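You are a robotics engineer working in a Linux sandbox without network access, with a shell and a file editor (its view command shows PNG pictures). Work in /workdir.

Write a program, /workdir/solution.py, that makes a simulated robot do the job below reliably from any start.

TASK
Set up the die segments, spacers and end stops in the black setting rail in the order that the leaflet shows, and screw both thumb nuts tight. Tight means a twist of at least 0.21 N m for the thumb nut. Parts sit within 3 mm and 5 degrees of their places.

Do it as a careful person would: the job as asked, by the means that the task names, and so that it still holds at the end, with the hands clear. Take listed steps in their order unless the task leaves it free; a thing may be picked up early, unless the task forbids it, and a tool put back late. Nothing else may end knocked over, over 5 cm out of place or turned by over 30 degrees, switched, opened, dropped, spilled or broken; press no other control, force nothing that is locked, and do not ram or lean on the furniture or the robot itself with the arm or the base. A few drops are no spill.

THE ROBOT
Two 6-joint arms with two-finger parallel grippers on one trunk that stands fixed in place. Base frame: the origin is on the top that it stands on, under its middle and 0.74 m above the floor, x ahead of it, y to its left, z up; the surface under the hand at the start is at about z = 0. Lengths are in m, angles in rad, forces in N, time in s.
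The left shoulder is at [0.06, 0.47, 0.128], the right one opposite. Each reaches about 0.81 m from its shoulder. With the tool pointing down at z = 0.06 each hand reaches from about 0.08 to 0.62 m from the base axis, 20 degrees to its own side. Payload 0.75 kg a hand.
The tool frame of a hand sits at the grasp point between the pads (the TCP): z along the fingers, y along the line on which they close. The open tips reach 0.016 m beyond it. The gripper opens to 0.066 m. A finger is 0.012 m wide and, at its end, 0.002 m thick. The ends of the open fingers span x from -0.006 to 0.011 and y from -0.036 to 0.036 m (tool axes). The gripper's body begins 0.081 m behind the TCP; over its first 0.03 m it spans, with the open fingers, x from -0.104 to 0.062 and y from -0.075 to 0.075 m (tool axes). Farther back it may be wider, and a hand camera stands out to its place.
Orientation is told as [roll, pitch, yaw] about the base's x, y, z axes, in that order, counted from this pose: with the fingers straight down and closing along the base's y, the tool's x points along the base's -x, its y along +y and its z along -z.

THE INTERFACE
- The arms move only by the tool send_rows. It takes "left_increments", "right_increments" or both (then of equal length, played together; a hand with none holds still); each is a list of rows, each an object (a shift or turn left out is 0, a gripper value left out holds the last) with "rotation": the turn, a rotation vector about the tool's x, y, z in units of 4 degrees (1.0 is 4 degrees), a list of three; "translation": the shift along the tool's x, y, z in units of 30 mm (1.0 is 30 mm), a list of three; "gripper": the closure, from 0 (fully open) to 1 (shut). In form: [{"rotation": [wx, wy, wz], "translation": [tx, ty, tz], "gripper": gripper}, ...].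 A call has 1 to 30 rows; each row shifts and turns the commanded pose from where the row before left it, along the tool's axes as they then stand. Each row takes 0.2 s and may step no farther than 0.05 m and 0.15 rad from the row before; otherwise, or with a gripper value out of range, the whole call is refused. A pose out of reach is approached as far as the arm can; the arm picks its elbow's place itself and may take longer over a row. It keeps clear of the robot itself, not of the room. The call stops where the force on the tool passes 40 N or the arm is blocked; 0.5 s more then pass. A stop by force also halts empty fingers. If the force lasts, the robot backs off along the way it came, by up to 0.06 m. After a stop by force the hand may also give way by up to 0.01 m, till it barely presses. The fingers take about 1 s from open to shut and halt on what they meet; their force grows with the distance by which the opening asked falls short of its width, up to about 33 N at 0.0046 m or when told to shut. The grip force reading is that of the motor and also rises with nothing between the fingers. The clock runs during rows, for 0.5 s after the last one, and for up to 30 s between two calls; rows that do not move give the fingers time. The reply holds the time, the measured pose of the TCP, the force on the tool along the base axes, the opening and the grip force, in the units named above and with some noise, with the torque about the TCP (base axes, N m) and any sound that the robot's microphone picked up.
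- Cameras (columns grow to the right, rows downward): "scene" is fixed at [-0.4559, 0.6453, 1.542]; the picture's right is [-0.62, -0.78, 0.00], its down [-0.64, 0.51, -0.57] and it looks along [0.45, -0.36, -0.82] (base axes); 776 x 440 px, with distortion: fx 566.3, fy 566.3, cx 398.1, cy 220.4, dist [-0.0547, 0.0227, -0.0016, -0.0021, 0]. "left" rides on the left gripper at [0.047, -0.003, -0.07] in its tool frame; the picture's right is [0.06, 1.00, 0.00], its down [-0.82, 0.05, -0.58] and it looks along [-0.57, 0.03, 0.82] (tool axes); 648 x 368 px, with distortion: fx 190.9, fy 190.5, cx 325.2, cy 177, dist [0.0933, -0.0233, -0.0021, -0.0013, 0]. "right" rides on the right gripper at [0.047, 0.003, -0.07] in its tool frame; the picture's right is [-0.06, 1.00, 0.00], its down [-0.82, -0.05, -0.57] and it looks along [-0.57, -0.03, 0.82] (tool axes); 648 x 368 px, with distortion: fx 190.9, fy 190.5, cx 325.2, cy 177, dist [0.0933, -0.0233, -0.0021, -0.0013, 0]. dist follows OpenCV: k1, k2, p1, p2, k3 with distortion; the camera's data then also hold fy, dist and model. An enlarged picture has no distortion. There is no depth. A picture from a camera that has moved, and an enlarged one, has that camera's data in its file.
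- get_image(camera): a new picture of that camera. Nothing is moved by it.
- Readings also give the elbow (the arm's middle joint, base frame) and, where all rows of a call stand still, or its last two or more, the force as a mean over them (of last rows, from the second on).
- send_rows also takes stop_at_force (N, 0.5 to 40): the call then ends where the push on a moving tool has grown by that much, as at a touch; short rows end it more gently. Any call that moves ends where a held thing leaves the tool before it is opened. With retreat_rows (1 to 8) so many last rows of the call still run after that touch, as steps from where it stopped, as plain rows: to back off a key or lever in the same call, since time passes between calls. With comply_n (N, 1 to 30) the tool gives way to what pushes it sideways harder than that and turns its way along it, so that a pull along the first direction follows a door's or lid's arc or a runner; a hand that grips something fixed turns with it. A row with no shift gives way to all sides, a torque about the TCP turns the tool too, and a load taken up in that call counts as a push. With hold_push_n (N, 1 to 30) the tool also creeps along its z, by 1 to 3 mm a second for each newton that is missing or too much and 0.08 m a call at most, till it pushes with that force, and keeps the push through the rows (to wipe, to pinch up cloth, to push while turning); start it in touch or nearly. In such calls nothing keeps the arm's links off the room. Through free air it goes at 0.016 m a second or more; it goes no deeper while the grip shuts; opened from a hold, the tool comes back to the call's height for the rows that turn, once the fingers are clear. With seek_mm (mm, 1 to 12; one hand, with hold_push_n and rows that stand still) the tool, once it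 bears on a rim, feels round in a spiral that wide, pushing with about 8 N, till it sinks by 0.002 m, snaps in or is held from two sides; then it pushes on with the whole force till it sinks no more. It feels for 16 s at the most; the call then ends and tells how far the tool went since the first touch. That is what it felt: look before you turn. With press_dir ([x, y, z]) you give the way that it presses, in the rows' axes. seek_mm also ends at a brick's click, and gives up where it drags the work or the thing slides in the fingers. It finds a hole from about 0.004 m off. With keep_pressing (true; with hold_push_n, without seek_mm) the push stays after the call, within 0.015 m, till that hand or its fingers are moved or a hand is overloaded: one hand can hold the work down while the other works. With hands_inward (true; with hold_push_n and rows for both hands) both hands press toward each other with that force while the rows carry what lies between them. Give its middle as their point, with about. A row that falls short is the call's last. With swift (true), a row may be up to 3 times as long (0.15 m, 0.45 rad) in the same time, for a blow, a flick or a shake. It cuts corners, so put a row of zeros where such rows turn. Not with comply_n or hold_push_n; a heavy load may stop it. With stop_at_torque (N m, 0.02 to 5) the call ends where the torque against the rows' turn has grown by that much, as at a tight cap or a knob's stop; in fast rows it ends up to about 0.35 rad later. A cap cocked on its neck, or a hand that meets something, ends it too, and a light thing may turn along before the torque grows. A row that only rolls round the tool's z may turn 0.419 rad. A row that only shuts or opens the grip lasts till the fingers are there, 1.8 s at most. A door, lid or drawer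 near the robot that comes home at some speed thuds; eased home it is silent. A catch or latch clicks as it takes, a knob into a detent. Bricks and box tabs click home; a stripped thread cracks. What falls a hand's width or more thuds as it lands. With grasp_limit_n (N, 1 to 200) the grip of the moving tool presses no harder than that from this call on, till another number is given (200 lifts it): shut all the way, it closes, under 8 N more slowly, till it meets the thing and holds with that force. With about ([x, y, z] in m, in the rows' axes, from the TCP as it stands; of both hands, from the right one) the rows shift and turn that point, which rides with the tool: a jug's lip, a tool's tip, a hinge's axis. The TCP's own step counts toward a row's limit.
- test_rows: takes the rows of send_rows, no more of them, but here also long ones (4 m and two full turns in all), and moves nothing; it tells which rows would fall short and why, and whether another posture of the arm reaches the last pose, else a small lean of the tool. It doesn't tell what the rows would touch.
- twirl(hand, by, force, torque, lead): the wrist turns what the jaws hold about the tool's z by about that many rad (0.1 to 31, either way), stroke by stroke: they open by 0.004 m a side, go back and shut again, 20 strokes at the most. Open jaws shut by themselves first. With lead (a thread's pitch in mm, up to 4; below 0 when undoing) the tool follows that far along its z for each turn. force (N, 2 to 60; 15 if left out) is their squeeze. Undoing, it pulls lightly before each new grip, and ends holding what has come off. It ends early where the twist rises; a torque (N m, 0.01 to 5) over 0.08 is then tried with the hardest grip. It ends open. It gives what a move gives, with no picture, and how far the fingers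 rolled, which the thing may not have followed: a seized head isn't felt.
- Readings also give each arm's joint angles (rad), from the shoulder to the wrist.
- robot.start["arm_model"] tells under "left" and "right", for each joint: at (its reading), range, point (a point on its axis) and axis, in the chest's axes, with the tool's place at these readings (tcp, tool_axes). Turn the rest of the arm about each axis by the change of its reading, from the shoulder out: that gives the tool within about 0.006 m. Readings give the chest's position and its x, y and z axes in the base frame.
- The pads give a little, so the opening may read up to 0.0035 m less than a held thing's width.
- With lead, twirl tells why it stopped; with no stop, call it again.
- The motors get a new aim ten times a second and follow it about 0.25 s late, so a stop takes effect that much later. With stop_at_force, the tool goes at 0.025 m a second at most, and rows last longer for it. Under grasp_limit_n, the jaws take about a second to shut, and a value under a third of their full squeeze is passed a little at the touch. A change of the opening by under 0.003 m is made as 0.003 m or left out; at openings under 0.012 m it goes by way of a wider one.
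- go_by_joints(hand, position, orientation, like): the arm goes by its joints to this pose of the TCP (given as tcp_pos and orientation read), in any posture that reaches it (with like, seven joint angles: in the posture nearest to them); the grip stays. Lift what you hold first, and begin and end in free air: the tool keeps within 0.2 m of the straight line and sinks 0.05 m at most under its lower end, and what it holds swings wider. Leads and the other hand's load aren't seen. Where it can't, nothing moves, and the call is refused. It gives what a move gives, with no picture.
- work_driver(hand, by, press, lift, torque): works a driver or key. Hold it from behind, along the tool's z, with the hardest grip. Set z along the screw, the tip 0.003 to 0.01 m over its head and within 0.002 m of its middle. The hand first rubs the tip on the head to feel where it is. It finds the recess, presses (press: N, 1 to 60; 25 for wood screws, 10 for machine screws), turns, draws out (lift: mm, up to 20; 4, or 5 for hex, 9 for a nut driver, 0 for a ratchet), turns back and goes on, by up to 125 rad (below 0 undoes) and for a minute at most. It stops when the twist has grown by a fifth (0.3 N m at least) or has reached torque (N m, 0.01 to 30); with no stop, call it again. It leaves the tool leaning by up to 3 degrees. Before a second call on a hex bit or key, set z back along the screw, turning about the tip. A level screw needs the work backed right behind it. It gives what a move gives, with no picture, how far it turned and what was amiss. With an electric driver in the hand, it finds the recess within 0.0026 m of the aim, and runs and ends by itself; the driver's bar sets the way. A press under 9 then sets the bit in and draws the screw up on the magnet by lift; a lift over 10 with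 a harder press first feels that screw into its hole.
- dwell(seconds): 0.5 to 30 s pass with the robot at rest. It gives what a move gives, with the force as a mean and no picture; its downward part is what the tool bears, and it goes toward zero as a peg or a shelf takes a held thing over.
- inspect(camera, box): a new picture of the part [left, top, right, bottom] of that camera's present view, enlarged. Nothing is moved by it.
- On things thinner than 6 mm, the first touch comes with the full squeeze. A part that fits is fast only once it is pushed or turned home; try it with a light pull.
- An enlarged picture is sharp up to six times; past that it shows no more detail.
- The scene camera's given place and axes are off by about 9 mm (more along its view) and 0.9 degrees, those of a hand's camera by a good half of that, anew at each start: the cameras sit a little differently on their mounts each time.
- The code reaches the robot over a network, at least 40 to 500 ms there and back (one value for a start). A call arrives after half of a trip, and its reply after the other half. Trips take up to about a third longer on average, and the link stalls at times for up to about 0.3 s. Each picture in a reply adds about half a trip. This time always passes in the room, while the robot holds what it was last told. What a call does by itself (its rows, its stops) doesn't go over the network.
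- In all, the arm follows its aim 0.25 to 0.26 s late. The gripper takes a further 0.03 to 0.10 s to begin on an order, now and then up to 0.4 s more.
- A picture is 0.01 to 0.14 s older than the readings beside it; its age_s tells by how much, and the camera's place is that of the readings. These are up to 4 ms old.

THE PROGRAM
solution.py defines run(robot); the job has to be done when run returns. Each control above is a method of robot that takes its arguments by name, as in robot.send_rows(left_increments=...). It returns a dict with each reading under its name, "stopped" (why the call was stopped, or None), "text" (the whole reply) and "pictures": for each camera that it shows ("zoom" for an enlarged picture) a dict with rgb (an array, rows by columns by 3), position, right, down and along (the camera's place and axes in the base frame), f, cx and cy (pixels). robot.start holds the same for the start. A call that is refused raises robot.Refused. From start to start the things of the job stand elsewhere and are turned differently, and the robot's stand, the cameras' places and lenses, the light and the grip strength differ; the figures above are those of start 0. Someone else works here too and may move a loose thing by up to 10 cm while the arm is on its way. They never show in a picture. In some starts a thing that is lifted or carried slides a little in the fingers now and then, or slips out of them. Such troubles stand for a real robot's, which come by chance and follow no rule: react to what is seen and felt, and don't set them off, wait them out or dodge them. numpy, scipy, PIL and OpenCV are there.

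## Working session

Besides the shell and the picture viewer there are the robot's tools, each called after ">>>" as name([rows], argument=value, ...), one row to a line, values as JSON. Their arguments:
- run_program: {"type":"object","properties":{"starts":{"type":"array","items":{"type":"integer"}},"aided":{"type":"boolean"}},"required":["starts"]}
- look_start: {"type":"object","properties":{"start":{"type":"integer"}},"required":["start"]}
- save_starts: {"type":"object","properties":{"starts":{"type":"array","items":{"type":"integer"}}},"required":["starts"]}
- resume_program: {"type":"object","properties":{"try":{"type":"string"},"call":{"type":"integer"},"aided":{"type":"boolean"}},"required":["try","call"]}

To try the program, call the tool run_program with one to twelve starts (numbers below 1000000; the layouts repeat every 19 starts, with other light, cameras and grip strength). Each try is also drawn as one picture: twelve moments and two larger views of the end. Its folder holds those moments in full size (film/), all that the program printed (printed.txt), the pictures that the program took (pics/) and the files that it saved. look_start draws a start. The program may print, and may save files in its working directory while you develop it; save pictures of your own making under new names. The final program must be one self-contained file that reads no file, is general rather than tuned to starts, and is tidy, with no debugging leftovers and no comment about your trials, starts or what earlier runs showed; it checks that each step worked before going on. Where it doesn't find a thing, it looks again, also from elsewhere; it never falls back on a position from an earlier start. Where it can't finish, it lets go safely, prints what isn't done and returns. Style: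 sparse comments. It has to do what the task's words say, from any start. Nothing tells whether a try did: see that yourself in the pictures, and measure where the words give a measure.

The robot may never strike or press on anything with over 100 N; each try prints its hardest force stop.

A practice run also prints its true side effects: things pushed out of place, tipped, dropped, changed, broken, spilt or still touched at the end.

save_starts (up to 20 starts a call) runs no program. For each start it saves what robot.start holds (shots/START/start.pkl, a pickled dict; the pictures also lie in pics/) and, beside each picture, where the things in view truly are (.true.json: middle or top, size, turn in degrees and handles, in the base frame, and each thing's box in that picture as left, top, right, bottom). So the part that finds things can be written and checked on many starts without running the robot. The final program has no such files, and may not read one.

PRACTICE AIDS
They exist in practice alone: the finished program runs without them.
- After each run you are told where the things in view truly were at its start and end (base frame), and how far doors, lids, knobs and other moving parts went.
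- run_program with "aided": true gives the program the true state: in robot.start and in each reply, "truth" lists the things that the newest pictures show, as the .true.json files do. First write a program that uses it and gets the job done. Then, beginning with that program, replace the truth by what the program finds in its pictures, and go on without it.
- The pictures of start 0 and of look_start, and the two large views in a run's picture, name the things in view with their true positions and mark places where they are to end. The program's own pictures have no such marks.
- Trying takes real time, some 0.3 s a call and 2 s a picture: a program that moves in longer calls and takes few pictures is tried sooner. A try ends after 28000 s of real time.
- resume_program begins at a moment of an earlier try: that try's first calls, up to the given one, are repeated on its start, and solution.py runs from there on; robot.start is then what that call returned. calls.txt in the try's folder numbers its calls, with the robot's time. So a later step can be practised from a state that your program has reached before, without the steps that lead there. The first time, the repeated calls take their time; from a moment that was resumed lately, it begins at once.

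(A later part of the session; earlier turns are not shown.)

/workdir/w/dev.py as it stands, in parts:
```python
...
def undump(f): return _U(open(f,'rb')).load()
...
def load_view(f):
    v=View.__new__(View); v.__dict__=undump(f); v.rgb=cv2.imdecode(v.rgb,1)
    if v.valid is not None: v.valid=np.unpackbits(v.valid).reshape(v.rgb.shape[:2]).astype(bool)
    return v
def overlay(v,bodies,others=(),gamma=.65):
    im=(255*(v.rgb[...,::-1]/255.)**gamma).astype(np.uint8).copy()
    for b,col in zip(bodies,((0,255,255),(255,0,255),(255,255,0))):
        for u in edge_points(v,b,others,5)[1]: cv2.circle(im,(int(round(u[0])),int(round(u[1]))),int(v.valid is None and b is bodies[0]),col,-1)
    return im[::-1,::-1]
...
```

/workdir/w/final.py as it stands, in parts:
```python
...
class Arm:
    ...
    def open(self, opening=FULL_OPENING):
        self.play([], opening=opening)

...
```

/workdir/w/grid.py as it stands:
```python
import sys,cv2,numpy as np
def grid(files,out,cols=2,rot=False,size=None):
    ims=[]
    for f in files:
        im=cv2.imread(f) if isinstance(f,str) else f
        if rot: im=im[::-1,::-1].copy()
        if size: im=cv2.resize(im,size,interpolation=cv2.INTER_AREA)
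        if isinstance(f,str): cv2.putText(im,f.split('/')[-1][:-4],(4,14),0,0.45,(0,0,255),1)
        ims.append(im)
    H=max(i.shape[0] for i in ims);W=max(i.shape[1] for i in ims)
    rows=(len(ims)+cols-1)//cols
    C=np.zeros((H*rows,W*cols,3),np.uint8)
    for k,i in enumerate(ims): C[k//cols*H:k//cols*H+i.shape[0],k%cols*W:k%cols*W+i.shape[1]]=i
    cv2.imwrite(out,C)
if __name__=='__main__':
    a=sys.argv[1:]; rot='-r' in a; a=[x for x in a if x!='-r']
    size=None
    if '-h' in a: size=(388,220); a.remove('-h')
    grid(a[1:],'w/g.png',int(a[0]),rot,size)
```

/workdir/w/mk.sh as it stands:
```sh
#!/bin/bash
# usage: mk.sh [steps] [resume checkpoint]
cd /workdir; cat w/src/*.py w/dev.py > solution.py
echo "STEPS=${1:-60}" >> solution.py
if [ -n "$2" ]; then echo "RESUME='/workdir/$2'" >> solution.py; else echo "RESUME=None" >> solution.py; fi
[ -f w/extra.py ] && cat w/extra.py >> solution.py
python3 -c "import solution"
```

>>> run_program(starts=[415,416,417,418,419,422,434,453])

```text
start 415: the program ran to its end; ended at 1249 s after 799 calls; force stops 0; side effects: none; picture: runs/049_start415/film.png
truly, at the start (base frame, m): end stop middle [0.218, 0.412, 0.047], turned -90.0 degrees; long yellow die segment middle [0.381, 0.385, 0.031], turned 124.0 degrees; short yellow die segment middle [0.217, 0.349, 0.044], turned -90.0 degrees; middle yellow die segment middle [0.33, 0.151, 0.031], turned -87.0 degrees; spacer block middle [0.263, 0.488, 0.022], turned 12.0 degrees; middle blue die segment middle [0.372, -0.199, 0.031], turned 25.0 degrees; long blue die segment middle [0.368, 0.07, 0.031], turned -18.0 degrees; short blue die segment middle [0.302, 0.371, 0.044], turned -90.0 degrees; spacer block middle [0.096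, -0.359, 0.022], turned -97.0 degrees; short green die segment middle [0.218, -0.408, 0.044], turned -90.0 degrees; middle green die segment middle [0.145, -0.468, 0.054], turned 100.0 degrees; long green die segment middle [0.384, -0.136, 0.031], turned 2.0 degrees; end stop middle [0.218, -0.472, 0.047], turned -90.0 degrees; thumb nut middle [0.142, 0.001, 0.009], turned -5.0 degrees; thumb nut middle [0.201, -0.563, 0.009], turned 150.0 degrees; longest green die segment middle [0.303, -0.46, 0.044], turned -90.0 degrees
truly, at the end (base frame, m): end stop middle [0.26, 0.129, 0.047], turned -90.0 degrees; long yellow die segment middle [0.26, 0.091, 0.044], turned 90.0 degrees; short yellow die segment middle [0.26, 0.063, 0.044], turned -90.0 degrees; middle yellow die segment middle [0.26, 0.043, 0.044], turned -90.0 degrees; spacer block middle [0.26, 0.021, 0.035], turned 90.0 degrees; middle blue die segment middle [0.26, -0.002, 0.044], turned 90.0 degrees; long blue die segment middle [0.26, -0.034, 0.044], turned -90.0 degrees; short blue die segment middle [0.26, -0.062, 0.044], turned -90.0 degrees; spacer block middle [0.26, -0.079, 0.035], turned -90.0 degrees; short green die segment middle [0.26, -0.098, 0.044], turned -90.0 degrees; middle green die segment middle [0.26, -0.118, 0.044], turned 90.0 degrees; long green die segment middle [0.26, -0.151, 0.044], turned -90.0 degrees; end stop middle [0.26, -0.19, 0.047], turned 90.0 degrees; thumb nut middle [0.26, 0.13, 0.083], turned 3.0 degrees; thumb nut middle [0.26, -0.19, 0.083], turned 160.0 degrees; longest green die segment middle [0.303, -0.46, 0.044], turned -90.0 degrees
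The thumb nut holds a twist of 0.38 N m.
The thumb nut holds a twist of 0.41 N m.
All parts are in their places and both thumb nuts are tight.

start 416: the program ran to its end; ended at 1226 s after 647 calls; force stops 0; side effects: none; picture: runs/049_start416/film.png
truly, at the start (base frame, m): end stop middle [0.317, 0.412, 0.047], turned -90.0 degrees; long yellow die segment middle [0.469, 0.182, 0.031], turned 10.0 degrees; short yellow die segment middle [0.317, 0.349, 0.044], turned -90.0 degrees; middle yellow die segment middle [0.22, 0.075, 0.031], turned 55.0 degrees; spacer block middle [0.417, 0.517, 0.022], turned -93.0 degrees; middle blue die segment middle [0.29, -0.015, 0.031], turned 36.0 degrees; long blue die segment middle [0.256, 0.454, 0.031], turned -166.0 degrees; short blue die segment middle [0.402, 0.371, 0.044], turned -90.0 degrees; spacer block middle [0.26, -0.11, 0.01], turned 37.0 degrees; short green die segment middle [0.318, -0.408, 0.044], turned -90.0 degrees; middle green die segment middle [0.39, -0.541, 0.031], turned 72.0 degrees; long green die segment middle [0.267, -0.547, 0.031], turned -24.0 degrees; end stop middle [0.318, -0.472, 0.047], turned -90.0 degrees; thumb nut middle [0.436, 0.093, 0.009], turned -138.0 degrees; thumb nut middle [0.469, -0.22, 0.009], turned 84.0 degrees; longest yellow die segment middle [0.402, 0.302, 0.044], turned -90.0 degrees
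truly, at the end (base frame, m): end stop middle [0.36, 0.129, 0.047], turned -90.0 degrees; long yellow die segment middle [0.36, 0.091, 0.044], turned 90.0 degrees; short yellow die segment middle [0.36, 0.064, 0.044], turned -90.0 degrees; middle yellow die segment middle [0.36, 0.043, 0.044], turned 90.0 degrees; spacer block middle [0.36, 0.02, 0.035], turned -90.0 degrees; middle blue die segment middle [0.36, -0.002, 0.044], turned 90.0 degrees; long blue die segment middle [0.36, -0.035, 0.044], turned -90.0 degrees; short blue die segment middle [0.36, -0.063, 0.044], turned -90.0 degrees; spacer block middle [0.36, -0.08, 0.035], turned -90.0 degrees; short green die segment middle [0.36, -0.098, 0.044], turned -90.0 degrees; middle green die segment middle [0.36, -0.118, 0.044], turned -90.0 degrees; long green die segment middle [0.36, -0.151, 0.044], turned -90.0 degrees; end stop middle [0.36, -0.19, 0.047], turned 91.0 degrees; thumb nut middle [0.36, 0.13, 0.083], turned 96.0 degrees; thumb nut middle [0.36, -0.19, 0.083], turned 124.0 degrees; longest green die segment middle [0.403, -0.46, 0.044], turned -90.0 degrees
The thumb nut holds a twist of 0.44 N m.
The thumb nut holds a twist of 0.40 N m.
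All parts are in their places and both thumb nuts are tight.

start 417: the program ran to its end; ended at 979 s after 617 calls; force stops 0; side effects: none; picture: runs/049_start417/film.png
truly, at the start (base frame, m): end stop middle [0.317, 0.412, 0.047], turned -90.0 degrees; long yellow die segment middle [0.305, -0.048, 0.031], turned -138.0 degrees; short yellow die segment middle [0.317, 0.349, 0.044], turned -90.0 degrees; middle yellow die segment middle [0.268, 0.458, 0.031], turned -134.0 degrees; spacer block middle [0.451, 0.308, 0.022], turned -70.0 degrees; middle blue die segment middle [0.244, -0.079, 0.031], turned -178.0 degrees; long blue die segment middle [0.223, 0.271, 0.031], turned 104.0 degrees; short blue die segment middle [0.402, 0.371, 0.044], turned -90.0 degrees; spacer block middle [0.222, -0.2, 0.022], turned 94.0 degrees; short green die segment middle [0.318, -0.408, 0.044], turned -90.0 degrees; middle green die segment middle [0.43, -0.063, 0.031], turned -55.0 degrees; long green die segment middle [0.179, -0.037, 0.031], turned 80.0 degrees; end stop middle [0.318, -0.472, 0.047], turned -90.0 degrees; thumb nut middle [0.246, -0.021, 0.009], turned -77.0 degrees; thumb nut middle [0.083, -0.24, 0.009], turned 103.0 degrees; longest yellow die segment middle [0.402, 0.302, 0.044], turned -90.0 degrees
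truly, at the end (base frame, m): end stop middle [0.36, 0.129, 0.047], turned -90.0 degrees; long yellow die segment middle [0.36, 0.091, 0.044], turned 90.0 degrees; short yellow die segment middle [0.36, 0.064, 0.044], turned -90.0 degrees; middle yellow die segment middle [0.36, 0.044, 0.044], turned 90.0 degrees; spacer block middle [0.36, 0.021, 0.035], turned 90.0 degrees; middle blue die segment middle [0.36, -0.001, 0.044], turned 90.0 degrees; long blue die segment middle [0.36, -0.034, 0.044], turned -90.0 degrees; short blue die segment middle [0.36, -0.062, 0.044], turned 90.0 degrees; spacer block middle [0.36, -0.079, 0.035], turned 90.0 degrees; short green die segment middle [0.36, -0.098, 0.044], turned -90.0 degrees; middle green die segment middle [0.36, -0.118, 0.044], turned 90.0 degrees; long green die segment middle [0.36, -0.152, 0.044], turned 90.0 degrees; end stop middle [0.36, -0.19, 0.047], turned -90.0 degrees; thumb nut middle [0.36, 0.13, 0.083], turned 24.0 degrees; thumb nut middle [0.36, -0.19, 0.083], turned 25.0 degrees; longest green die segment middle [0.403, -0.46, 0.044], turned -90.0 degrees
The thumb nut holds a twist of 0.41 N m.
The thumb nut holds a twist of 0.40 N m.
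All parts are in their places and both thumb nuts are tight.

start 418: the program ran to its end; ended at 1224 s after 822 calls; force stops 0; side effects: none; picture: runs/049_start418/film.png
truly, at the start (base frame, m): end stop middle [0.318, 0.412, 0.047], turned -90.0 degrees; long yellow die segment middle [0.273, -0.101, 0.031], turned 38.0 degrees; short yellow die segment middle [0.317, 0.349, 0.044], turned -90.0 degrees; middle yellow die segment middle [0.265, 0.246, 0.031], turned 120.0 degrees; spacer block middle [0.264, 0.383, 0.022], turned -1.0 degrees; middle blue die segment middle [0.352, -0.242, 0.027], turned 26.0 degrees; long blue die segment middle [0.285, 0.074, 0.031], turned -58.0 degrees; short blue die segment middle [0.403, 0.371, 0.044], turned -90.0 degrees; spacer block middle [0.462, -0.305, 0.022], turned 9.0 degrees; short green die segment middle [0.317, -0.408, 0.044], turned -90.0 degrees; middle green die segment middle [0.205, -0.038, 0.031], turned 46.0 degrees; long green die segment middle [0.446, -0.114, 0.013], turned -112.0 degrees; end stop middle [0.318, -0.472, 0.047], turned -90.0 degrees; thumb nut middle [0.133, 0.124, 0.009], turned -127.0 degrees; thumb nut middle [0.514, -0.209, 0.009], turned -59.0 degrees; longest yellow die segment middle [0.402, 0.302, 0.044], turned -90.0 degrees
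truly, at the end (base frame, m): end stop middle [0.36, 0.129, 0.047], turned -90.0 degrees; long yellow die segment middle [0.36, 0.091, 0.044], turned -90.0 degrees; short yellow die segment middle [0.36, 0.064, 0.044], turned -90.0 degrees; middle yellow die segment middle [0.36, 0.044, 0.044], turned -90.0 degrees; spacer block middle [0.36, 0.021, 0.035], turned -90.0 degrees; middle blue die segment middle [0.36, -0.001, 0.044], turned -90.0 degrees; long blue die segment middle [0.36, -0.034, 0.044], turned -90.0 degrees; short blue die segment middle [0.36, -0.062, 0.044], turned -90.0 degrees; spacer block middle [0.36, -0.08, 0.035], turned 90.0 degrees; short green die segment middle [0.36, -0.097, 0.044], turned -90.0 degrees; middle green die segment middle [0.36, -0.118, 0.044], turned 90.0 degrees; long green die segment middle [0.36, -0.151, 0.044], turned 90.0 degrees; end stop middle [0.36, -0.19, 0.047], turned -90.0 degrees; thumb nut middle [0.36, 0.13, 0.083], turned -131.0 degrees; thumb nut middle [0.36, -0.19, 0.083], turned 3.0 degrees; longest green die segment middle [0.403, -0.46, 0.044], turned -90.0 degrees
The thumb nut holds a twist of 0.42 N m.
Looking again: the right arm: stopped in row 5 (right hand): the held thing left the tool; the commanded pose is now the measured one
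Looking again: the right arm: stopped in row 5 (right hand): the held thing left the tool; the commanded pose is now the measured one
The thumb nut holds a twist of 0.44 N m.
All parts are in their places and both thumb nuts are tight.

start 419: the program ran to its end; ended at 1145 s after 767 calls; force stops 0; side effects: none; picture: runs/049_start419/film.png
truly, at the start (base frame, m): end stop middle [0.268, 0.412, 0.047], turned -90.0 degrees; long yellow die segment middle [0.211, 0.398, 0.031], turned 29.0 degrees; short yellow die segment middle [0.267, 0.349, 0.044], turned -90.0 degrees; middle yellow die segment middle [0.265, 0.496, 0.031], turned 149.0 degrees; spacer block middle [0.222, 0.236, 0.022], turned 170.0 degrees; middle blue die segment middle [0.186, 0.003, 0.031], turned -140.0 degrees; long blue die segment middle [0.166, 0.294, 0.031], turned 131.0 degrees; short blue die segment middle [0.352, 0.371, 0.044], turned -90.0 degrees; spacer block middle [0.197, -0.24, 0.022], turned 53.0 degrees; short green die segment middle [0.267, -0.408, 0.044], turned -90.0 degrees; long green die segment middle [0.391, -0.194, 0.031], turned -168.0 degrees; end stop middle [0.268, -0.472, 0.047], turned -90.0 degrees; thumb nut middle [0.169, -0.129, 0.009], turned -138.0 degrees; thumb nut middle [0.253, -0.029, 0.009], turned 178.0 degrees; longest yellow die segment middle [0.352, 0.302, 0.044], turned -90.0 degrees; leaflet middle [0.533, -0.034, 0.133], turned -92.0 degrees
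truly, at the end (base frame, m): end stop middle [0.31, 0.129, 0.047], turned 90.0 degrees; long yellow die segment middle [0.31, 0.091, 0.044], turned -90.0 degrees; short yellow die segment middle [0.31, 0.064, 0.044], turned -90.0 degrees; middle yellow die segment middle [0.31, 0.044, 0.044], turned 90.0 degrees; spacer block middle [0.31, 0.021, 0.035], turned -90.0 degrees; middle blue die segment middle [0.31, -0.001, 0.044], turned -90.0 degrees; long blue die segment middle [0.31, -0.034, 0.044], turned 90.0 degrees; short blue die segment middle [0.31, -0.061, 0.044], turned 90.0 degrees; spacer block middle [0.31, -0.079, 0.035], turned 90.0 degrees; short green die segment middle [0.31, -0.098, 0.044], turned -90.0 degrees; middle green die segment middle [0.31, -0.118, 0.044], turned 90.0 degrees; long green die segment middle [0.31, -0.151, 0.044], turned -90.0 degrees; end stop middle [0.31, -0.19, 0.047], turned 90.0 degrees; thumb nut middle [0.31, -0.19, 0.083], turned -159.0 degrees; thumb nut middle [0.31, 0.13, 0.083], turned 145.0 degrees; longest green die segment middle [0.353, -0.46, 0.044], turned -90.0 degrees
The thumb nut holds a twist of 0.41 N m.
Looking again: the right arm: stopped in row 6 (right hand): the held thing left the tool; the commanded pose is now the measured one
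The thumb nut holds a twist of 0.43 N m.
All parts are in their places and both thumb nuts are tight.

start 422: the program ran to its end; ended at 1561 s after 630 calls; force stops 0; side effects: none; picture: runs/049_start422/film.png
truly, at the start (base frame, m): end stop middle [0.318, 0.412, 0.047], turned -90.0 degrees; long yellow die segment middle [0.41, 0.519, 0.031], turned 28.0 degrees; short yellow die segment middle [0.317, 0.349, 0.044], turned -90.0 degrees; middle yellow die segment middle [0.238, 0.409, 0.031], turned 94.0 degrees; spacer block middle [0.207, 0.173, 0.022], turned 128.0 degrees; middle blue die segment middle [0.413, 0.021, 0.031], turned -82.0 degrees; long blue die segment middle [0.467, 0.488, 0.031], turned 79.0 degrees; short blue die segment middle [0.402, 0.371, 0.044], turned -90.0 degrees; spacer block middle [0.359, -0.349, 0.026], turned 90.0 degrees; short green die segment middle [0.317, -0.408, 0.044], turned -90.0 degrees; middle green die segment middle [0.435, -0.168, 0.031], turned -166.0 degrees; long green die segment middle [0.237, -0.217, 0.031], turned 21.0 degrees; end stop middle [0.318, -0.472, 0.047], turned -90.0 degrees; thumb nut middle [0.29, -0.051, 0.009], turned 55.0 degrees; thumb nut middle [0.509, -0.4, 0.009], turned 13.0 degrees; longest yellow die segment middle [0.402, 0.302, 0.044], turned -90.0 degrees
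truly, at the end (base frame, m): end stop middle [0.36, 0.13, 0.047], turned -90.0 degrees; long yellow die segment middle [0.36, 0.092, 0.044], turned -90.0 degrees; short yellow die segment middle [0.36, 0.064, 0.044], turned -90.0 degrees; middle yellow die segment middle [0.36, 0.044, 0.044], turned 90.0 degrees; spacer block middle [0.36, 0.022, 0.035], turned -90.0 degrees; middle blue die segment middle [0.36, -0.001, 0.044], turned -90.0 degrees; long blue die segment middle [0.36, -0.034, 0.044], turned -90.0 degrees; short blue die segment middle [0.36, -0.061, 0.044], turned 90.0 degrees; spacer block middle [0.359, -0.349, 0.026], turned 90.0 degrees; short green die segment middle [0.317, -0.408, 0.044], turned -90.0 degrees; middle green die segment middle [0.435, -0.168, 0.031], turned -166.0 degrees; long green die segment middle [0.237, -0.217, 0.031], turned 21.0 degrees; end stop middle [0.318, -0.472, 0.047], turned -90.0 degrees; thumb nut middle [0.36, 0.13, 0.083], turned 96.0 degrees; thumb nut middle [0.509, -0.4, 0.009], turned 13.0 degrees; longest green die segment middle [0.403, -0.46, 0.044], turned -90.0 degrees
The thumb nut holds a twist of 0.39 N m.
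Broken off: no more headway is made
Not done: item 10 of 15, the spacer
Not done: item 11 of 15, the green 15 mm die segment
Not done: item 12 of 15, the green 25 mm die segment
Not done: item 13 of 15, the green 40 mm die segment
Not done: item 14 of 15, the end stop
Not done: item 15 of 15, the thumb nut

start 434: the program ran to its end; ended at 1198 s after 820 calls; force stops 0; side effects: none; picture: runs/049_start434/film.png
truly, at the start (base frame, m): end stop middle [0.218, 0.412, 0.047], turned -90.0 degrees; long yellow die segment middle [0.381, 0.385, 0.031], turned 124.0 degrees; short yellow die segment middle [0.217, 0.349, 0.044], turned -90.0 degrees; middle yellow die segment middle [0.33, 0.151, 0.031], turned -87.0 degrees; spacer block middle [0.263, 0.488, 0.022], turned 12.0 degrees; middle blue die segment middle [0.372, -0.199, 0.031], turned 25.0 degrees; long blue die segment middle [0.368, 0.07, 0.031], turned -18.0 degrees; short blue die segment middle [0.302, 0.371, 0.044], turned -90.0 degrees; spacer block middle [0.096, -0.359, 0.022], turned -97.0 degrees; short green die segment middle [0.218, -0.408, 0.044], turned -90.0 degrees; middle green die segment middle [0.145, -0.468, 0.054], turned 100.0 degrees; long green die segment middle [0.384, -0.136, 0.031], turned 2.0 degrees; end stop middle [0.218, -0.472, 0.047], turned -90.0 degrees; thumb nut middle [0.142, 0.001, 0.009], turned -5.0 degrees; thumb nut middle [0.201, -0.563, 0.009], turned 150.0 degrees; longest green die segment middle [0.303, -0.46, 0.044], turned -90.0 degrees
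truly, at the end (base frame, m): end stop middle [0.26, 0.13, 0.047], turned -90.0 degrees; long yellow die segment middle [0.26, 0.091, 0.044], turned 90.0 degrees; short yellow die segment middle [0.26, 0.063, 0.044], turned -90.0 degrees; middle yellow die segment middle [0.26, 0.043, 0.044], turned -90.0 degrees; spacer block middle [0.26, 0.021, 0.035], turned -90.0 degrees; middle blue die segment middle [0.26, -0.002, 0.044], turned -90.0 degrees; long blue die segment middle [0.26, -0.034, 0.044], turned -90.0 degrees; short blue die segment middle [0.26, -0.062, 0.044], turned -90.0 degrees; spacer block middle [0.26, -0.079, 0.035], turned -90.0 degrees; short green die segment middle [0.26, -0.098, 0.044], turned 90.0 degrees; middle green die segment middle [0.26, -0.118, 0.044], turned 90.0 degrees; long green die segment middle [0.26, -0.151, 0.044], turned -90.0 degrees; end stop middle [0.26, -0.19, 0.047], turned 90.0 degrees; thumb nut middle [0.26, 0.13, 0.083], turned -86.0 degrees; thumb nut middle [0.26, -0.19, 0.083], turned 93.0 degrees; longest green die segment middle [0.303, -0.46, 0.044], turned -90.0 degrees
Looking again: the thumb nut is not where it was
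The thumb nut holds a twist of 0.42 N m.
The thumb nut holds a twist of 0.43 N m.
All parts are in their places and both thumb nuts are tight.

start 453: the program ran to its end; ended at 1151 s after 772 calls; force stops 0; side effects: none; picture: runs/049_start453/film.png
truly, at the start (base frame, m): end stop middle [0.218, 0.412, 0.047], turned -90.0 degrees; long yellow die segment middle [0.381, 0.385, 0.031], turned 124.0 degrees; short yellow die segment middle [0.217, 0.349, 0.044], turned -90.0 degrees; middle yellow die segment middle [0.33, 0.151, 0.031], turned -87.0 degrees; spacer block middle [0.263, 0.488, 0.022], turned 12.0 degrees; middle blue die segment middle [0.372, -0.199, 0.031], turned 25.0 degrees; long blue die segment middle [0.368, 0.07, 0.031], turned -18.0 degrees; short blue die segment middle [0.302, 0.371, 0.044], turned -90.0 degrees; spacer block middle [0.096, -0.359, 0.022], turned -97.0 degrees; middle green die segment middle [0.145, -0.468, 0.054], turned 100.0 degrees; long green die segment middle [0.384, -0.136, 0.031], turned 2.0 degrees; end stop middle [0.218, -0.472, 0.047], turned -90.0 degrees; thumb nut middle [0.142, 0.001, 0.009], turned -5.0 degrees; thumb nut middle [0.201, -0.563, 0.009], turned 150.0 degrees; longest green die segment middle [0.303, -0.46, 0.044], turned -90.0 degrees; longest blue die segment middle [0.303, -0.337, 0.044], turned -90.0 degrees
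truly, at the end (base frame, m): end stop middle [0.26, 0.13, 0.047], turned -90.0 degrees; long yellow die segment middle [0.26, 0.091, 0.044], turned 90.0 degrees; short yellow die segment middle [0.26, 0.064, 0.044], turned -90.0 degrees; middle yellow die segment middle [0.26, 0.044, 0.044], turned -90.0 degrees; spacer block middle [0.26, 0.021, 0.035], turned 90.0 degrees; middle blue die segment middle [0.26, -0.001, 0.044], turned 90.0 degrees; long blue die segment middle [0.26, -0.034, 0.044], turned -90.0 degrees; short blue die segment middle [0.26, -0.062, 0.044], turned -89.0 degrees; spacer block middle [0.26, -0.08, 0.035], turned -90.0 degrees; short green die segment middle [0.26, -0.097, 0.044], turned -90.0 degrees; middle green die segment middle [0.26, -0.117, 0.044], turned -90.0 degrees; long green die segment middle [0.26, -0.15, 0.044], turned -90.0 degrees; end stop middle [0.26, -0.19, 0.047], turned 90.0 degrees; thumb nut middle [0.26, 0.13, 0.083], turned -25.0 degrees; thumb nut middle [0.26, -0.19, 0.083], turned 16.0 degrees; longest green die segment middle [0.303, -0.46, 0.044], turned -90.0 degrees
The thumb nut holds a twist of 0.46 N m.
Looking again: the green 25 mm die segment cannot be reached
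The thumb nut holds a twist of 0.43 N m.
All parts are in their places and both thumb nuts are tight.
```

```bash
cd /workdir; cp -r w/src w/src_047; w/mk.sh 0
```

```text
(no output)
```

>>> run_program(starts=[422], aided=true)

```text
start 422: the program ran to its end; ended at 356 s after 103 calls; force stops 0; side effects: none; picture: runs/050_start422/film.png
truly, at the start (base frame, m): end stop middle [0.318, 0.412, 0.047], turned -90.0 degrees; long yellow die segment middle [0.41, 0.519, 0.031], turned 28.0 degrees; short yellow die segment middle [0.317, 0.349, 0.044], turned -90.0 degrees; middle yellow die segment middle [0.238, 0.409, 0.031], turned 94.0 degrees; spacer block middle [0.207, 0.173, 0.022], turned 128.0 degrees; middle blue die segment middle [0.413, 0.021, 0.031], turned -82.0 degrees; long blue die segment middle [0.467, 0.488, 0.031], turned 79.0 degrees; short blue die segment middle [0.402, 0.371, 0.044], turned -90.0 degrees; spacer block middle [0.359, -0.349, 0.026], turned 90.0 degrees; short green die segment middle [0.317, -0.408, 0.044], turned -90.0 degrees; middle green die segment middle [0.435, -0.168, 0.031], turned -166.0 degrees; long green die segment middle [0.237, -0.217, 0.031], turned 21.0 degrees; end stop middle [0.318, -0.472, 0.047], turned -90.0 degrees; thumb nut middle [0.29, -0.051, 0.009], turned 55.0 degrees; thumb nut middle [0.509, -0.4, 0.009], turned 13.0 degrees; longest yellow die segment middle [0.402, 0.302, 0.044], turned -90.0 degrees
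truly, at the end (base frame, m): end stop middle [0.318, 0.412, 0.047], turned -90.0 degrees; long yellow die segment middle [0.41, 0.519, 0.031], turned 28.0 degrees; short yellow die segment middle [0.317, 0.349, 0.044], turned -90.0 degrees; middle yellow die segment middle [0.238, 0.409, 0.031], turned 94.0 degrees; spacer block middle [0.207, 0.173, 0.022], turned 128.0 degrees; middle blue die segment middle [0.413, 0.021, 0.031], turned -82.0 degrees; long blue die segment middle [0.467, 0.488, 0.031], turned 79.0 degrees; short blue die segment middle [0.402, 0.371, 0.044], turned -90.0 degrees; spacer block middle [0.359, -0.349, 0.026], turned 90.0 degrees; short green die segment middle [0.317, -0.408, 0.044], turned -90.0 degrees; middle green die segment middle [0.435, -0.168, 0.031], turned -166.0 degrees; long green die segment middle [0.237, -0.217, 0.031], turned 21.0 degrees; end stop middle [0.318, -0.472, 0.047], turned -90.0 degrees; thumb nut middle [0.29, -0.051, 0.009], turned 55.0 degrees; thumb nut middle [0.509, -0.4, 0.009], turned 13.0 degrees; longest green die segment middle [0.403, -0.46, 0.044], turned -90.0 degrees
```

```bash
cd /workdir; cp w/final_047.py solution.py; cut -c1-260 runs/050_start422/log.txt | tail -60; ls runs/050_start422 | tail -22 | tr '\n' ' '
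```

```text
  53   114     identify green 15  [378.8 -42.7 43.5] up [-0. 0. 1.] sup 0.79 paint 0.40 merit 12573 rival 0.52 upright
  53   114     identify thumb nut [21.1 -70.2 8.9] up [0. -0. 1.] sup 0.82 paint 1.38 merit 12173 rival 0.54 upright
  53   114     identify yellow 15 [-378.8 -42.8 44.] up [-0. 0. 1.] sup 0.69 paint 0.45 merit 8016 rival 0.00 upright
  53   114     identify thumb nut [370. 150.2 8.8] up [0. 0. 1.] sup 0.81 paint 1.73 merit 12036 rival 0.61 upright
  53   114     identify spacer [-203. -153.2 21.5] up [-0. -0. 1.] sup 0.72 paint 0.29 merit 6977 rival -0.94 upright
  53   114     identify blue 60 m [294.3 17.3 57.7] up [-0. -0. 1.] sup 0.32 paint 0.04 merit -565 rival 5.11 upright
  53   114     identify green 15  [412.6 20.2 63.2] up [1. 0.1 -0.] sup 0.28 paint 0.08 merit -885 rival 1.18 upright
  53   114     identify spacer [319. 1.8 24.2] up [-0. -0. 1.] sup 0.31 paint 0.37 merit 1148 rival -1.23 upright
  53   114     identify none [-76.6 181.8 51.9] upright
  53   114     identify blue 25 m [297.1 4.4 40.1] up [-1. -0.2 -0.] sup 0.17 paint 0.17 merit -3518 rival 1.11 upright
  53   114     identify spacer [335.9 4.5 31.] up [0. -0. 1.] sup 0.20 paint 0.19 merit -1277 rival 1.11 upright
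  53   114   stock 17 missing ['spacer'] strangers [(array([318.5, 2.7, 32.9]), 553.6947164865867), (array([-76.6, 181.8, 51.9]), 46.806110684380904), (array([279.9, 9.3, 31.6]), 66.59893540473544), (array([352.7, 11.3, 34.1]), 39.66104914048863)]
  63   163     identify spacer [317.8 1.1 29.7] up [-0. 0. 1.] sup 0.17 paint 0.30 merit -929 rival 3.65 upright
  63   163     identify spacer [317.8 1.1 29.7] up [-0. 0. 1.] sup 0.17 paint 0.30 merit -929 rival 3.65 upright
  63   163     identify none [-76.6 181.8 51.9] upright
  63   163     identify spacer [308. 6.4 34.] up [1. -0.1 -0.] sup 0.10 paint 0.22 merit -3236 rival 2.42 upright
  63   163     identify green 15  [339.9 8.1 31.9] up [-1. 0. -0.] sup 0.12 paint 0.04 merit -5970 rival 1.11 upright
  63   163     identify spacer [-307.5 21.3 34.4] up [0. 0. -1.] sup 0.24 paint -0.03 merit -7919 rival -0.00 upright
  63   163   stock 17 missing ['spacer'] strangers [(array([318.5, 3. , 32.6]), 639.9532938086076), (array([-76.6, 181.8, 51.9]), 46.806110684380904), (array([285.6, 10. , 37.8]), 44.344835216474046), (array([354.9, 17.3, 32.5]), 45.97303053928684), (array([-2
  63   163     identify spacer [319.7 6.3 27.4] up [0. -0.9 -0.5] sup 0.39 paint 0.35 merit 2000 rival 0.75 leaning
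  63   163     identify spacer [305.6 5.6 40.2] up [1. 0.1 -0.3] sup 0.23 paint 0.24 merit -716 rival 2.87 leaning
  63   163     identify spacer [342.9 0.8 30.7] up [-1. -0.2 -0.2] sup 0.16 paint 0.09 merit -2864 rival 1.23 leaning
  73   213     identify spacer [318.1 1.4 29.7] up [-0. 0. 1.] sup 0.17 paint 0.29 merit -1046 rival 3.23 upright
  73   213     identify spacer [318.1 1.4 29.7] up [-0. 0. 1.] sup 0.17 paint 0.29 merit -1046 rival 3.23 upright
  73   213     identify none [-73.4 183.1 54.1] upright
  73   213     identify spacer [330.8 6.7 30.] up [-1. 0. 0.] sup 0.24 paint 0.25 merit -415 rival 7.50 upright
  73   213     identify blue 60 m [279.5 -8.1 38.2] up [-0. -0.1 -1.] sup 0.25 paint -0.12 merit -4064 rival 1.47 upright
  73   213   stock 17 missing ['spacer'] strangers [(array([318.5, 3.1, 32.1]), 658.7631596251927), (array([-73.4, 183.1, 54.1]), 58.9548885495845), (array([352.6, 17.6, 27.]), 40.75677497593997), (array([283.1, 10.3, 33.6]), 39.84638941434594)]
  73   213     identify none [-73.4 183.1 54.1] leaning
  84   255     identify spacer [318.6 1.3 28.8] up [0. 0. 1.] sup 0.13 paint 0.28 merit -1731 rival 2.47 upright
  84   255     identify spacer [318.6 1.3 28.8] up [0. 0. 1.] sup 0.13 paint 0.28 merit -1731 rival 2.47 upright
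  84   255     identify none [-73.4 183.1 54.1] upright
  84   255     identify spacer [436.3 -41.4 36.3] up [-0. 0. 1.] sup 0.31 paint 0.05 merit -32 rival 12.95 upright
  84   255     identify spacer [331.7 8.2 30.2] up [-1. -0.1 0.] sup 0.09 paint 0.19 merit -2852 rival 1.57 upright
  84   255     identify spacer [390.8 48.2 18.3] up [0. 0. -1.] sup 0.22 paint 0.07 merit -3546 rival 1.08 upright
  84   255   stock 17 missing ['spacer'] strangers [(array([318.8, 2.8, 31.3]), 737.6385217045755), (array([-73.4, 183.1, 54.1]), 58.9548885495845), (array([413.7, -41.7, 29.5]), 33.40846685917997), (array([353. , 19.6, 27.2]), 48.957422571207424), (array([377
  84   255     identify spacer [319.1 6.3 27.2] up [0. -0.9 -0.5] sup 0.36 paint 0.34 merit 1584 rival 0.98 leaning
  84   255     identify spacer [339.5 2.6 30.9] up [-1. -0.1 -0.1] sup 0.14 paint 0.13 merit -2856 rival 1.29 leaning
  84   255     identify spacer [387.8 47. 20.5] up [-0.1 -0.2 -1.] sup 0.18 paint 0.04 merit -4476 rival 1.13 leaning
  93   290     identify spacer [318.5 1.5 28.8] up [0. 0. 1.] sup 0.12 paint 0.28 merit -1905 rival 2.20 upright
  93   290     identify spacer [318.5 1.5 28.8] up [0. 0. 1.] sup 0.12 paint 0.28 merit -1905 rival 2.20 upright
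  93   290     identify none [-73. 183.3 53.9] upright
  93   290     identify spacer [347.1 37.1 17.8] up [0. 0. -1.] sup 0.23 paint 0.05 merit -2468 rival 1.03 upright
  93   290     identify spacer [296.9 2.5 27.4] up [-0. -0. 1.] sup 0.10 paint 0.00 merit -3401 rival 1.13 upright
  93   290     identify spacer [432.9 -37.4 24.4] up [0. -0. 1.] sup 0.28 paint -0.05 merit -240 rival 6.63 upright
  93   290   stock 17 missing ['spacer'] strangers [(array([318.8, 3. , 31.4]), 847.9216634710324), (array([-73. , 183.3, 53.9]), 50.33107403987584), (array([355.6, 18.2, 25.]), 67.54151481913902), (array([279.3, 12.6, 26.8]), 56.91108929097249), (array([412.5
  93   290     identify spacer [409.2 -33.9 31.6] up [-0. -0. -1.] sup 0.34 paint -0.07 merit -2094 rival 1.09 leaning
 102   320     identify spacer [319.2 -3. 27.6] up [-0. -0. -1.] sup 0.23 paint 0.35 merit -80 rival 6.19 upright
 102   320     identify spacer [319.2 -3. 27.6] up [-0. -0. -1.] sup 0.23 paint 0.35 merit -80 rival 6.19 upright
 102   320     identify none [-72.8 183.3 53.9] upright
 102   320     identify spacer [347.1 37. 18.1] up [0. 0. -1.] sup 0.22 paint 0.06 merit -2595 rival 1.01 upright
 102   320     identify spacer [266.3 36.2 20.4] up [-0. 0. -1.] sup 0.37 paint 0.02 merit -3488 rival 1.30 upright
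 102   320     identify spacer [433. -46.9 32.2] up [-0. -0. 1.] sup 0.75 paint -0.13 merit -62 rival 3.80 upright
 102   320     identify spacer [-304.3 20.8 38.2] up [-0. 0. -1.] sup 0.23 paint -0.03 merit -7901 rival 1.03 upright
 102   320     identify spacer [303.4 17.5 22.5] up [-0. 0. 1.] sup 0.09 paint 0.10 merit -6017 rival 1.02 upright
 102   320   stock 17 missing ['spacer'] strangers [(array([319.3, 3.2, 31.]), 927.3242102199495), (array([-72.8, 183.3, 53.9]), 42.88340649736039), (array([356.1, 18.1, 24.9]), 66.6000900267502), (array([257.7, 43.8, 27.6]), 33.00194816149308), (array([412.7,
 102   320     identify spacer [319.3 -0.8 25.7] up [-0. 0.7 0.8] sup 0.70 paint 0.39 merit 7074 rival 0.16 leaning
 102   320   stock 18 missing [] strangers [(array([-72.8, 183.3, 53.9]), 42.88340649736039), (array([359. , 17.7, 25.]), 61.453749263755306), (array([257.7, 43.8, 27.6]), 33.00194816149308), (array([412.7, -41.7, 28.5]), 33.40846685917997), (array([-286.4, 14
 102   320 TROUBLE steps
 103   356 END ['end stop', 'thumb nut', 'yellow 40 mm die segment', 'yellow 15 mm die segment', 'yellow 25 mm die segment', 'spacer', 'blue 25 mm die segment', 'blue 40 mm die segment', 'blue 15 mm die segment', 'spacer', 'green 15 mm die segment', 'green 25 
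v0069.pk v0070.pk v0072.pk v0073.pk v0076.pk v0077.pk v0079.pk v0080.pk v0083.pk v0084.pk v0086.pk v0087.pk v0089.pk v0090.pk v0092.pk v0093.pk v0095.pk v0096.pk v0098.pk v0099.pk v0101.pk v0102.pk 
```

```bash
cd /workdir; export OMP_NUM_THREADS=1 OPENBLAS_NUM_THREADS=1; cat > w/t6.py <<'E'
exec(open('/workdir/w/lib.py').read())
np.set_printoptions(precision=2)
d='runs/050_start422'
job=undump(d+'/c0102.pk') if glob.glob(d+'/c0102.pk') else None
print(glob.glob(d+'/c0*'))
vs=[load_view(f) for f in sorted(glob.glob(d+'/v0*.pk'))]
z=[v for v in vs if v.valid is None and 53<v.n<=63]
cv2.imwrite('w/g.png',np.hstack([cv2.resize(overlay(v,[]),(560,520)) for v in z]))
E
python3 w/t6.py; grep -h "leaning" runs/04[3-6]*/log.txt runs/03[5-7]*/log.txt runs/02[39]*/log.txt | grep -v none | cut -c1-130 | head -70
```

```text
[]
 462   752     identify green 25  [431.6 -90.1 24.] up [0. 0.8 0.6] sup 0.61 paint 0.86 merit 15187 rival 0.00 leaning
  63   140     identify blue 25 m [211.8 -7.9 26.6] up [-0.8 -0.5 0.4] sup 0.73 paint 0.89 merit 19634 rival -0.27 leaning
 478   634     identify thumb nut [-158.1 -0.9 97.3] up [0.5 0. 0.9] sup 0.53 paint 1.44 merit 6432 rival 0.69 leaning
 781  1032     identify thumb nut [-158.2 -1.3 96.8] up [0.5 -0.1 0.9] sup 0.64 paint 1.77 merit 10189 rival 0.43 leaning
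  63   150     identify spacer [319.6 7.3 28.1] up [0. -0.1 -1.] sup 0.38 paint 0.38 merit 1621 rival 0.91 leaning
  63   150     identify spacer [304.9 3. 33.4] up [0.7 -0.4 0.6] sup 0.15 paint 0.21 merit -1830 rival 1.00 leaning
  63   150     identify spacer [350.5 7.2 37.4] up [-1. -0. -0.1] sup 0.22 paint 0.06 merit -1791 rival 2.69 leaning
  84   241     identify spacer [319.4 5.8 33.2] up [0. -0.7 -0.7] sup 0.28 paint 0.34 merit 555 rival 0.78 leaning
  84   241     identify spacer [306.3 4.9 39.5] up [1. 0. -0.2] sup 0.17 paint 0.23 merit -1746 rival 1.53 leaning
  93   277     identify spacer [272.1 38.6 22.6] up [1. -0. 0.1] sup 0.26 paint 0.09 merit -5162 rival 1.16 leaning
  93   277     identify spacer [295.6 16.5 41.4] up [0.2 0.5 -0.9] sup 0.20 paint 0.07 merit -7624 rival 1.05 leaning
 103   323     identify spacer [319.3 9. 37.5] up [-0. -0.7 -0.8] sup 0.36 paint 0.33 merit 1728 rival 0.73 leaning
 103   323     identify spacer [363.6 42.5 12.5] up [-1. 0. -0.] sup 0.44 paint 0.07 merit -3185 rival 1.23 leaning
 483   926     identify spacer [319.4 -1.3 25.7] up [-0. 0.6 0.8] sup 0.63 paint 0.39 merit 6086 rival 0.00 leaning
 497   808     identify green 25  [474.8 -83.6 27.3] up [0.1 0.7 0.7] sup 0.54 paint 0.95 merit 12205 rival 0.00 leaning
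  83   175     identify end stop [-452.5 -57.5 51.] up [0.1 -0.6 0.7] sup 0.77 paint 1.93 merit 32070 rival 0.39 leaning
 110   204     identify thumb nut [-163.3 -47.5 12.2] up [-0.7 0.2 0.7] sup 0.75 paint 1.74 merit 10652 rival 0.00 leaning
 257   515     identify yellow 15 [-388.1 8.1 30.5] up [0. 0.8 0.6] sup 0.61 paint 0.64 merit 9216 rival -0.77 leaning
 568  1107     identify blue 15 m [-404.5 48.2 52.3] up [-0. 0.2 1.] sup 0.63 paint 0.48 merit 8252 rival 0.00 leaning
 658  1300     identify green 15  [378.2 -49.2 52.5] up [-0.1 -0.3 1.] sup 0.73 paint 0.55 merit 11991 rival 0.00 leaning
  63   138     identify blue 25 m [211.9 -7.9 27.5] up [-0.8 -0.5 0.4] sup 0.81 paint 0.88 merit 22319 rival 0.00 leaning
  63   152     identify spacer [319.6 6.5 26.5] up [0. -0.9 -0.5] sup 0.36 paint 0.35 merit 1622 rival 0.81 leaning
  63   152     identify spacer [305. 5.9 43.5] up [0.9 0.2 -0.4] sup 0.14 paint 0.21 merit -2328 rival 3.40 leaning
  72   186     identify spacer [319.5 8.9 36.1] up [-0. -0.7 -0.7] sup 0.38 paint 0.33 merit 2105 rival 0.81 leaning
  72   186     identify spacer [298.2 15. 40.2] up [0.9 -0.2 -0.3] sup 0.14 paint 0.20 merit -2238 rival 1.41 leaning
  72   186     identify spacer [271.9 39.4 18.1] up [1. -0. -0.1] sup 0.18 paint 0.14 merit -4396 rival 1.20 leaning
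  82   232     identify spacer [319.3 9.2 36.9] up [0. -0.6 -0.8] sup 0.36 paint 0.32 merit 1910 rival 0.77 leaning
  82   232     identify spacer [381. 43.4 14.9] up [1. 0. 0.2] sup 0.31 paint 0.07 merit -4510 rival 1.35 leaning
  82   232     identify spacer [339.2 3.6 30.] up [-0.5 -0.4 -0.8] sup 0.10 paint 0.10 merit -3143 rival 2.85 leaning
  91   273     identify spacer [421. 6.7 21.8] up [0.3 0.3 -0.9] sup 0.14 paint 0.10 merit -7533 rival 1.11 leaning
  91   273     identify spacer [375.9 43.7 12.7] up [-1. 0. 0.] sup 0.27 paint 0.18 merit -4268 rival 1.04 leaning
 100   318     identify spacer [412.9 31.9 28.1] up [-0.1 0.2 -1.] sup 0.17 paint -0.02 merit -2660 rival 1.14 leaning
 100   318     identify spacer [377.8 43.3 12.] up [-1. 0. 0.] sup 0.22 paint 0.21 merit -3821 rival 1.17 leaning
 496  1040     identify spacer [319.4 9. 36.4] up [0. -0.7 -0.7] sup 0.46 paint 0.34 merit 3077 rival 0.77 leaning
 468   671     identify green 25  [439.1 -88.4 24.9] up [-0. 0.7 0.7] sup 0.49 paint 0.94 merit 13315 rival 0.00 leaning
  63   139     identify spacer [319.2 6.3 33.3] up [0. -0.7 -0.7] sup 0.33 paint 0.35 merit 1340 rival 0.00 leaning
  63   139     identify spacer [335.4 2.2 30.3] up [1. -0. 0.] sup 0.28 paint 0.20 merit -17 rival -0.00 leaning
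  72   166     identify spacer [318.9 9. 36.7] up [-0. -0.7 -0.8] sup 0.36 paint 0.33 merit 1893 rival 0.42 leaning
  72   166     identify spacer [333.3 9.3 35.] up [-1. -0.1 -0.1] sup 0.18 paint 0.17 merit -1696 rival 1.71 leaning
  81   198     identify spacer [318.9 -0.9 25.5] up [0. 0.7 0.8] sup 0.66 paint 0.39 merit 6799 rival 0.28 leaning
  81   171     identify end stop [-440. -9.1 37.1] up [-0. 0.7 -0.7] sup 0.64 paint 1.55 merit 24399 rival 0.58 leaning
 111   248     identify end stop [-439.8 6.4 33.1] up [-0. 0.4 0.9] sup 0.73 paint 1.86 merit 26811 rival 0.72 leaning
 681  1105     identify green 15  [366.5 -8.6 36.5] up [-0. 0.9 -0.5] sup 0.63 paint 0.55 merit 11329 rival 0.00 leaning
 852  1414     identify end stop [449.2 -3. 32.1] up [-0. -0.8 0.6] sup 0.68 paint 1.63 merit 26351 rival 0.89 leaning
 729  1135     identify end stop [441.9 1.1 47.7] up [-0. 0.8 0.6] sup 0.67 paint 1.76 merit 28512 rival 0.78 leaning
```

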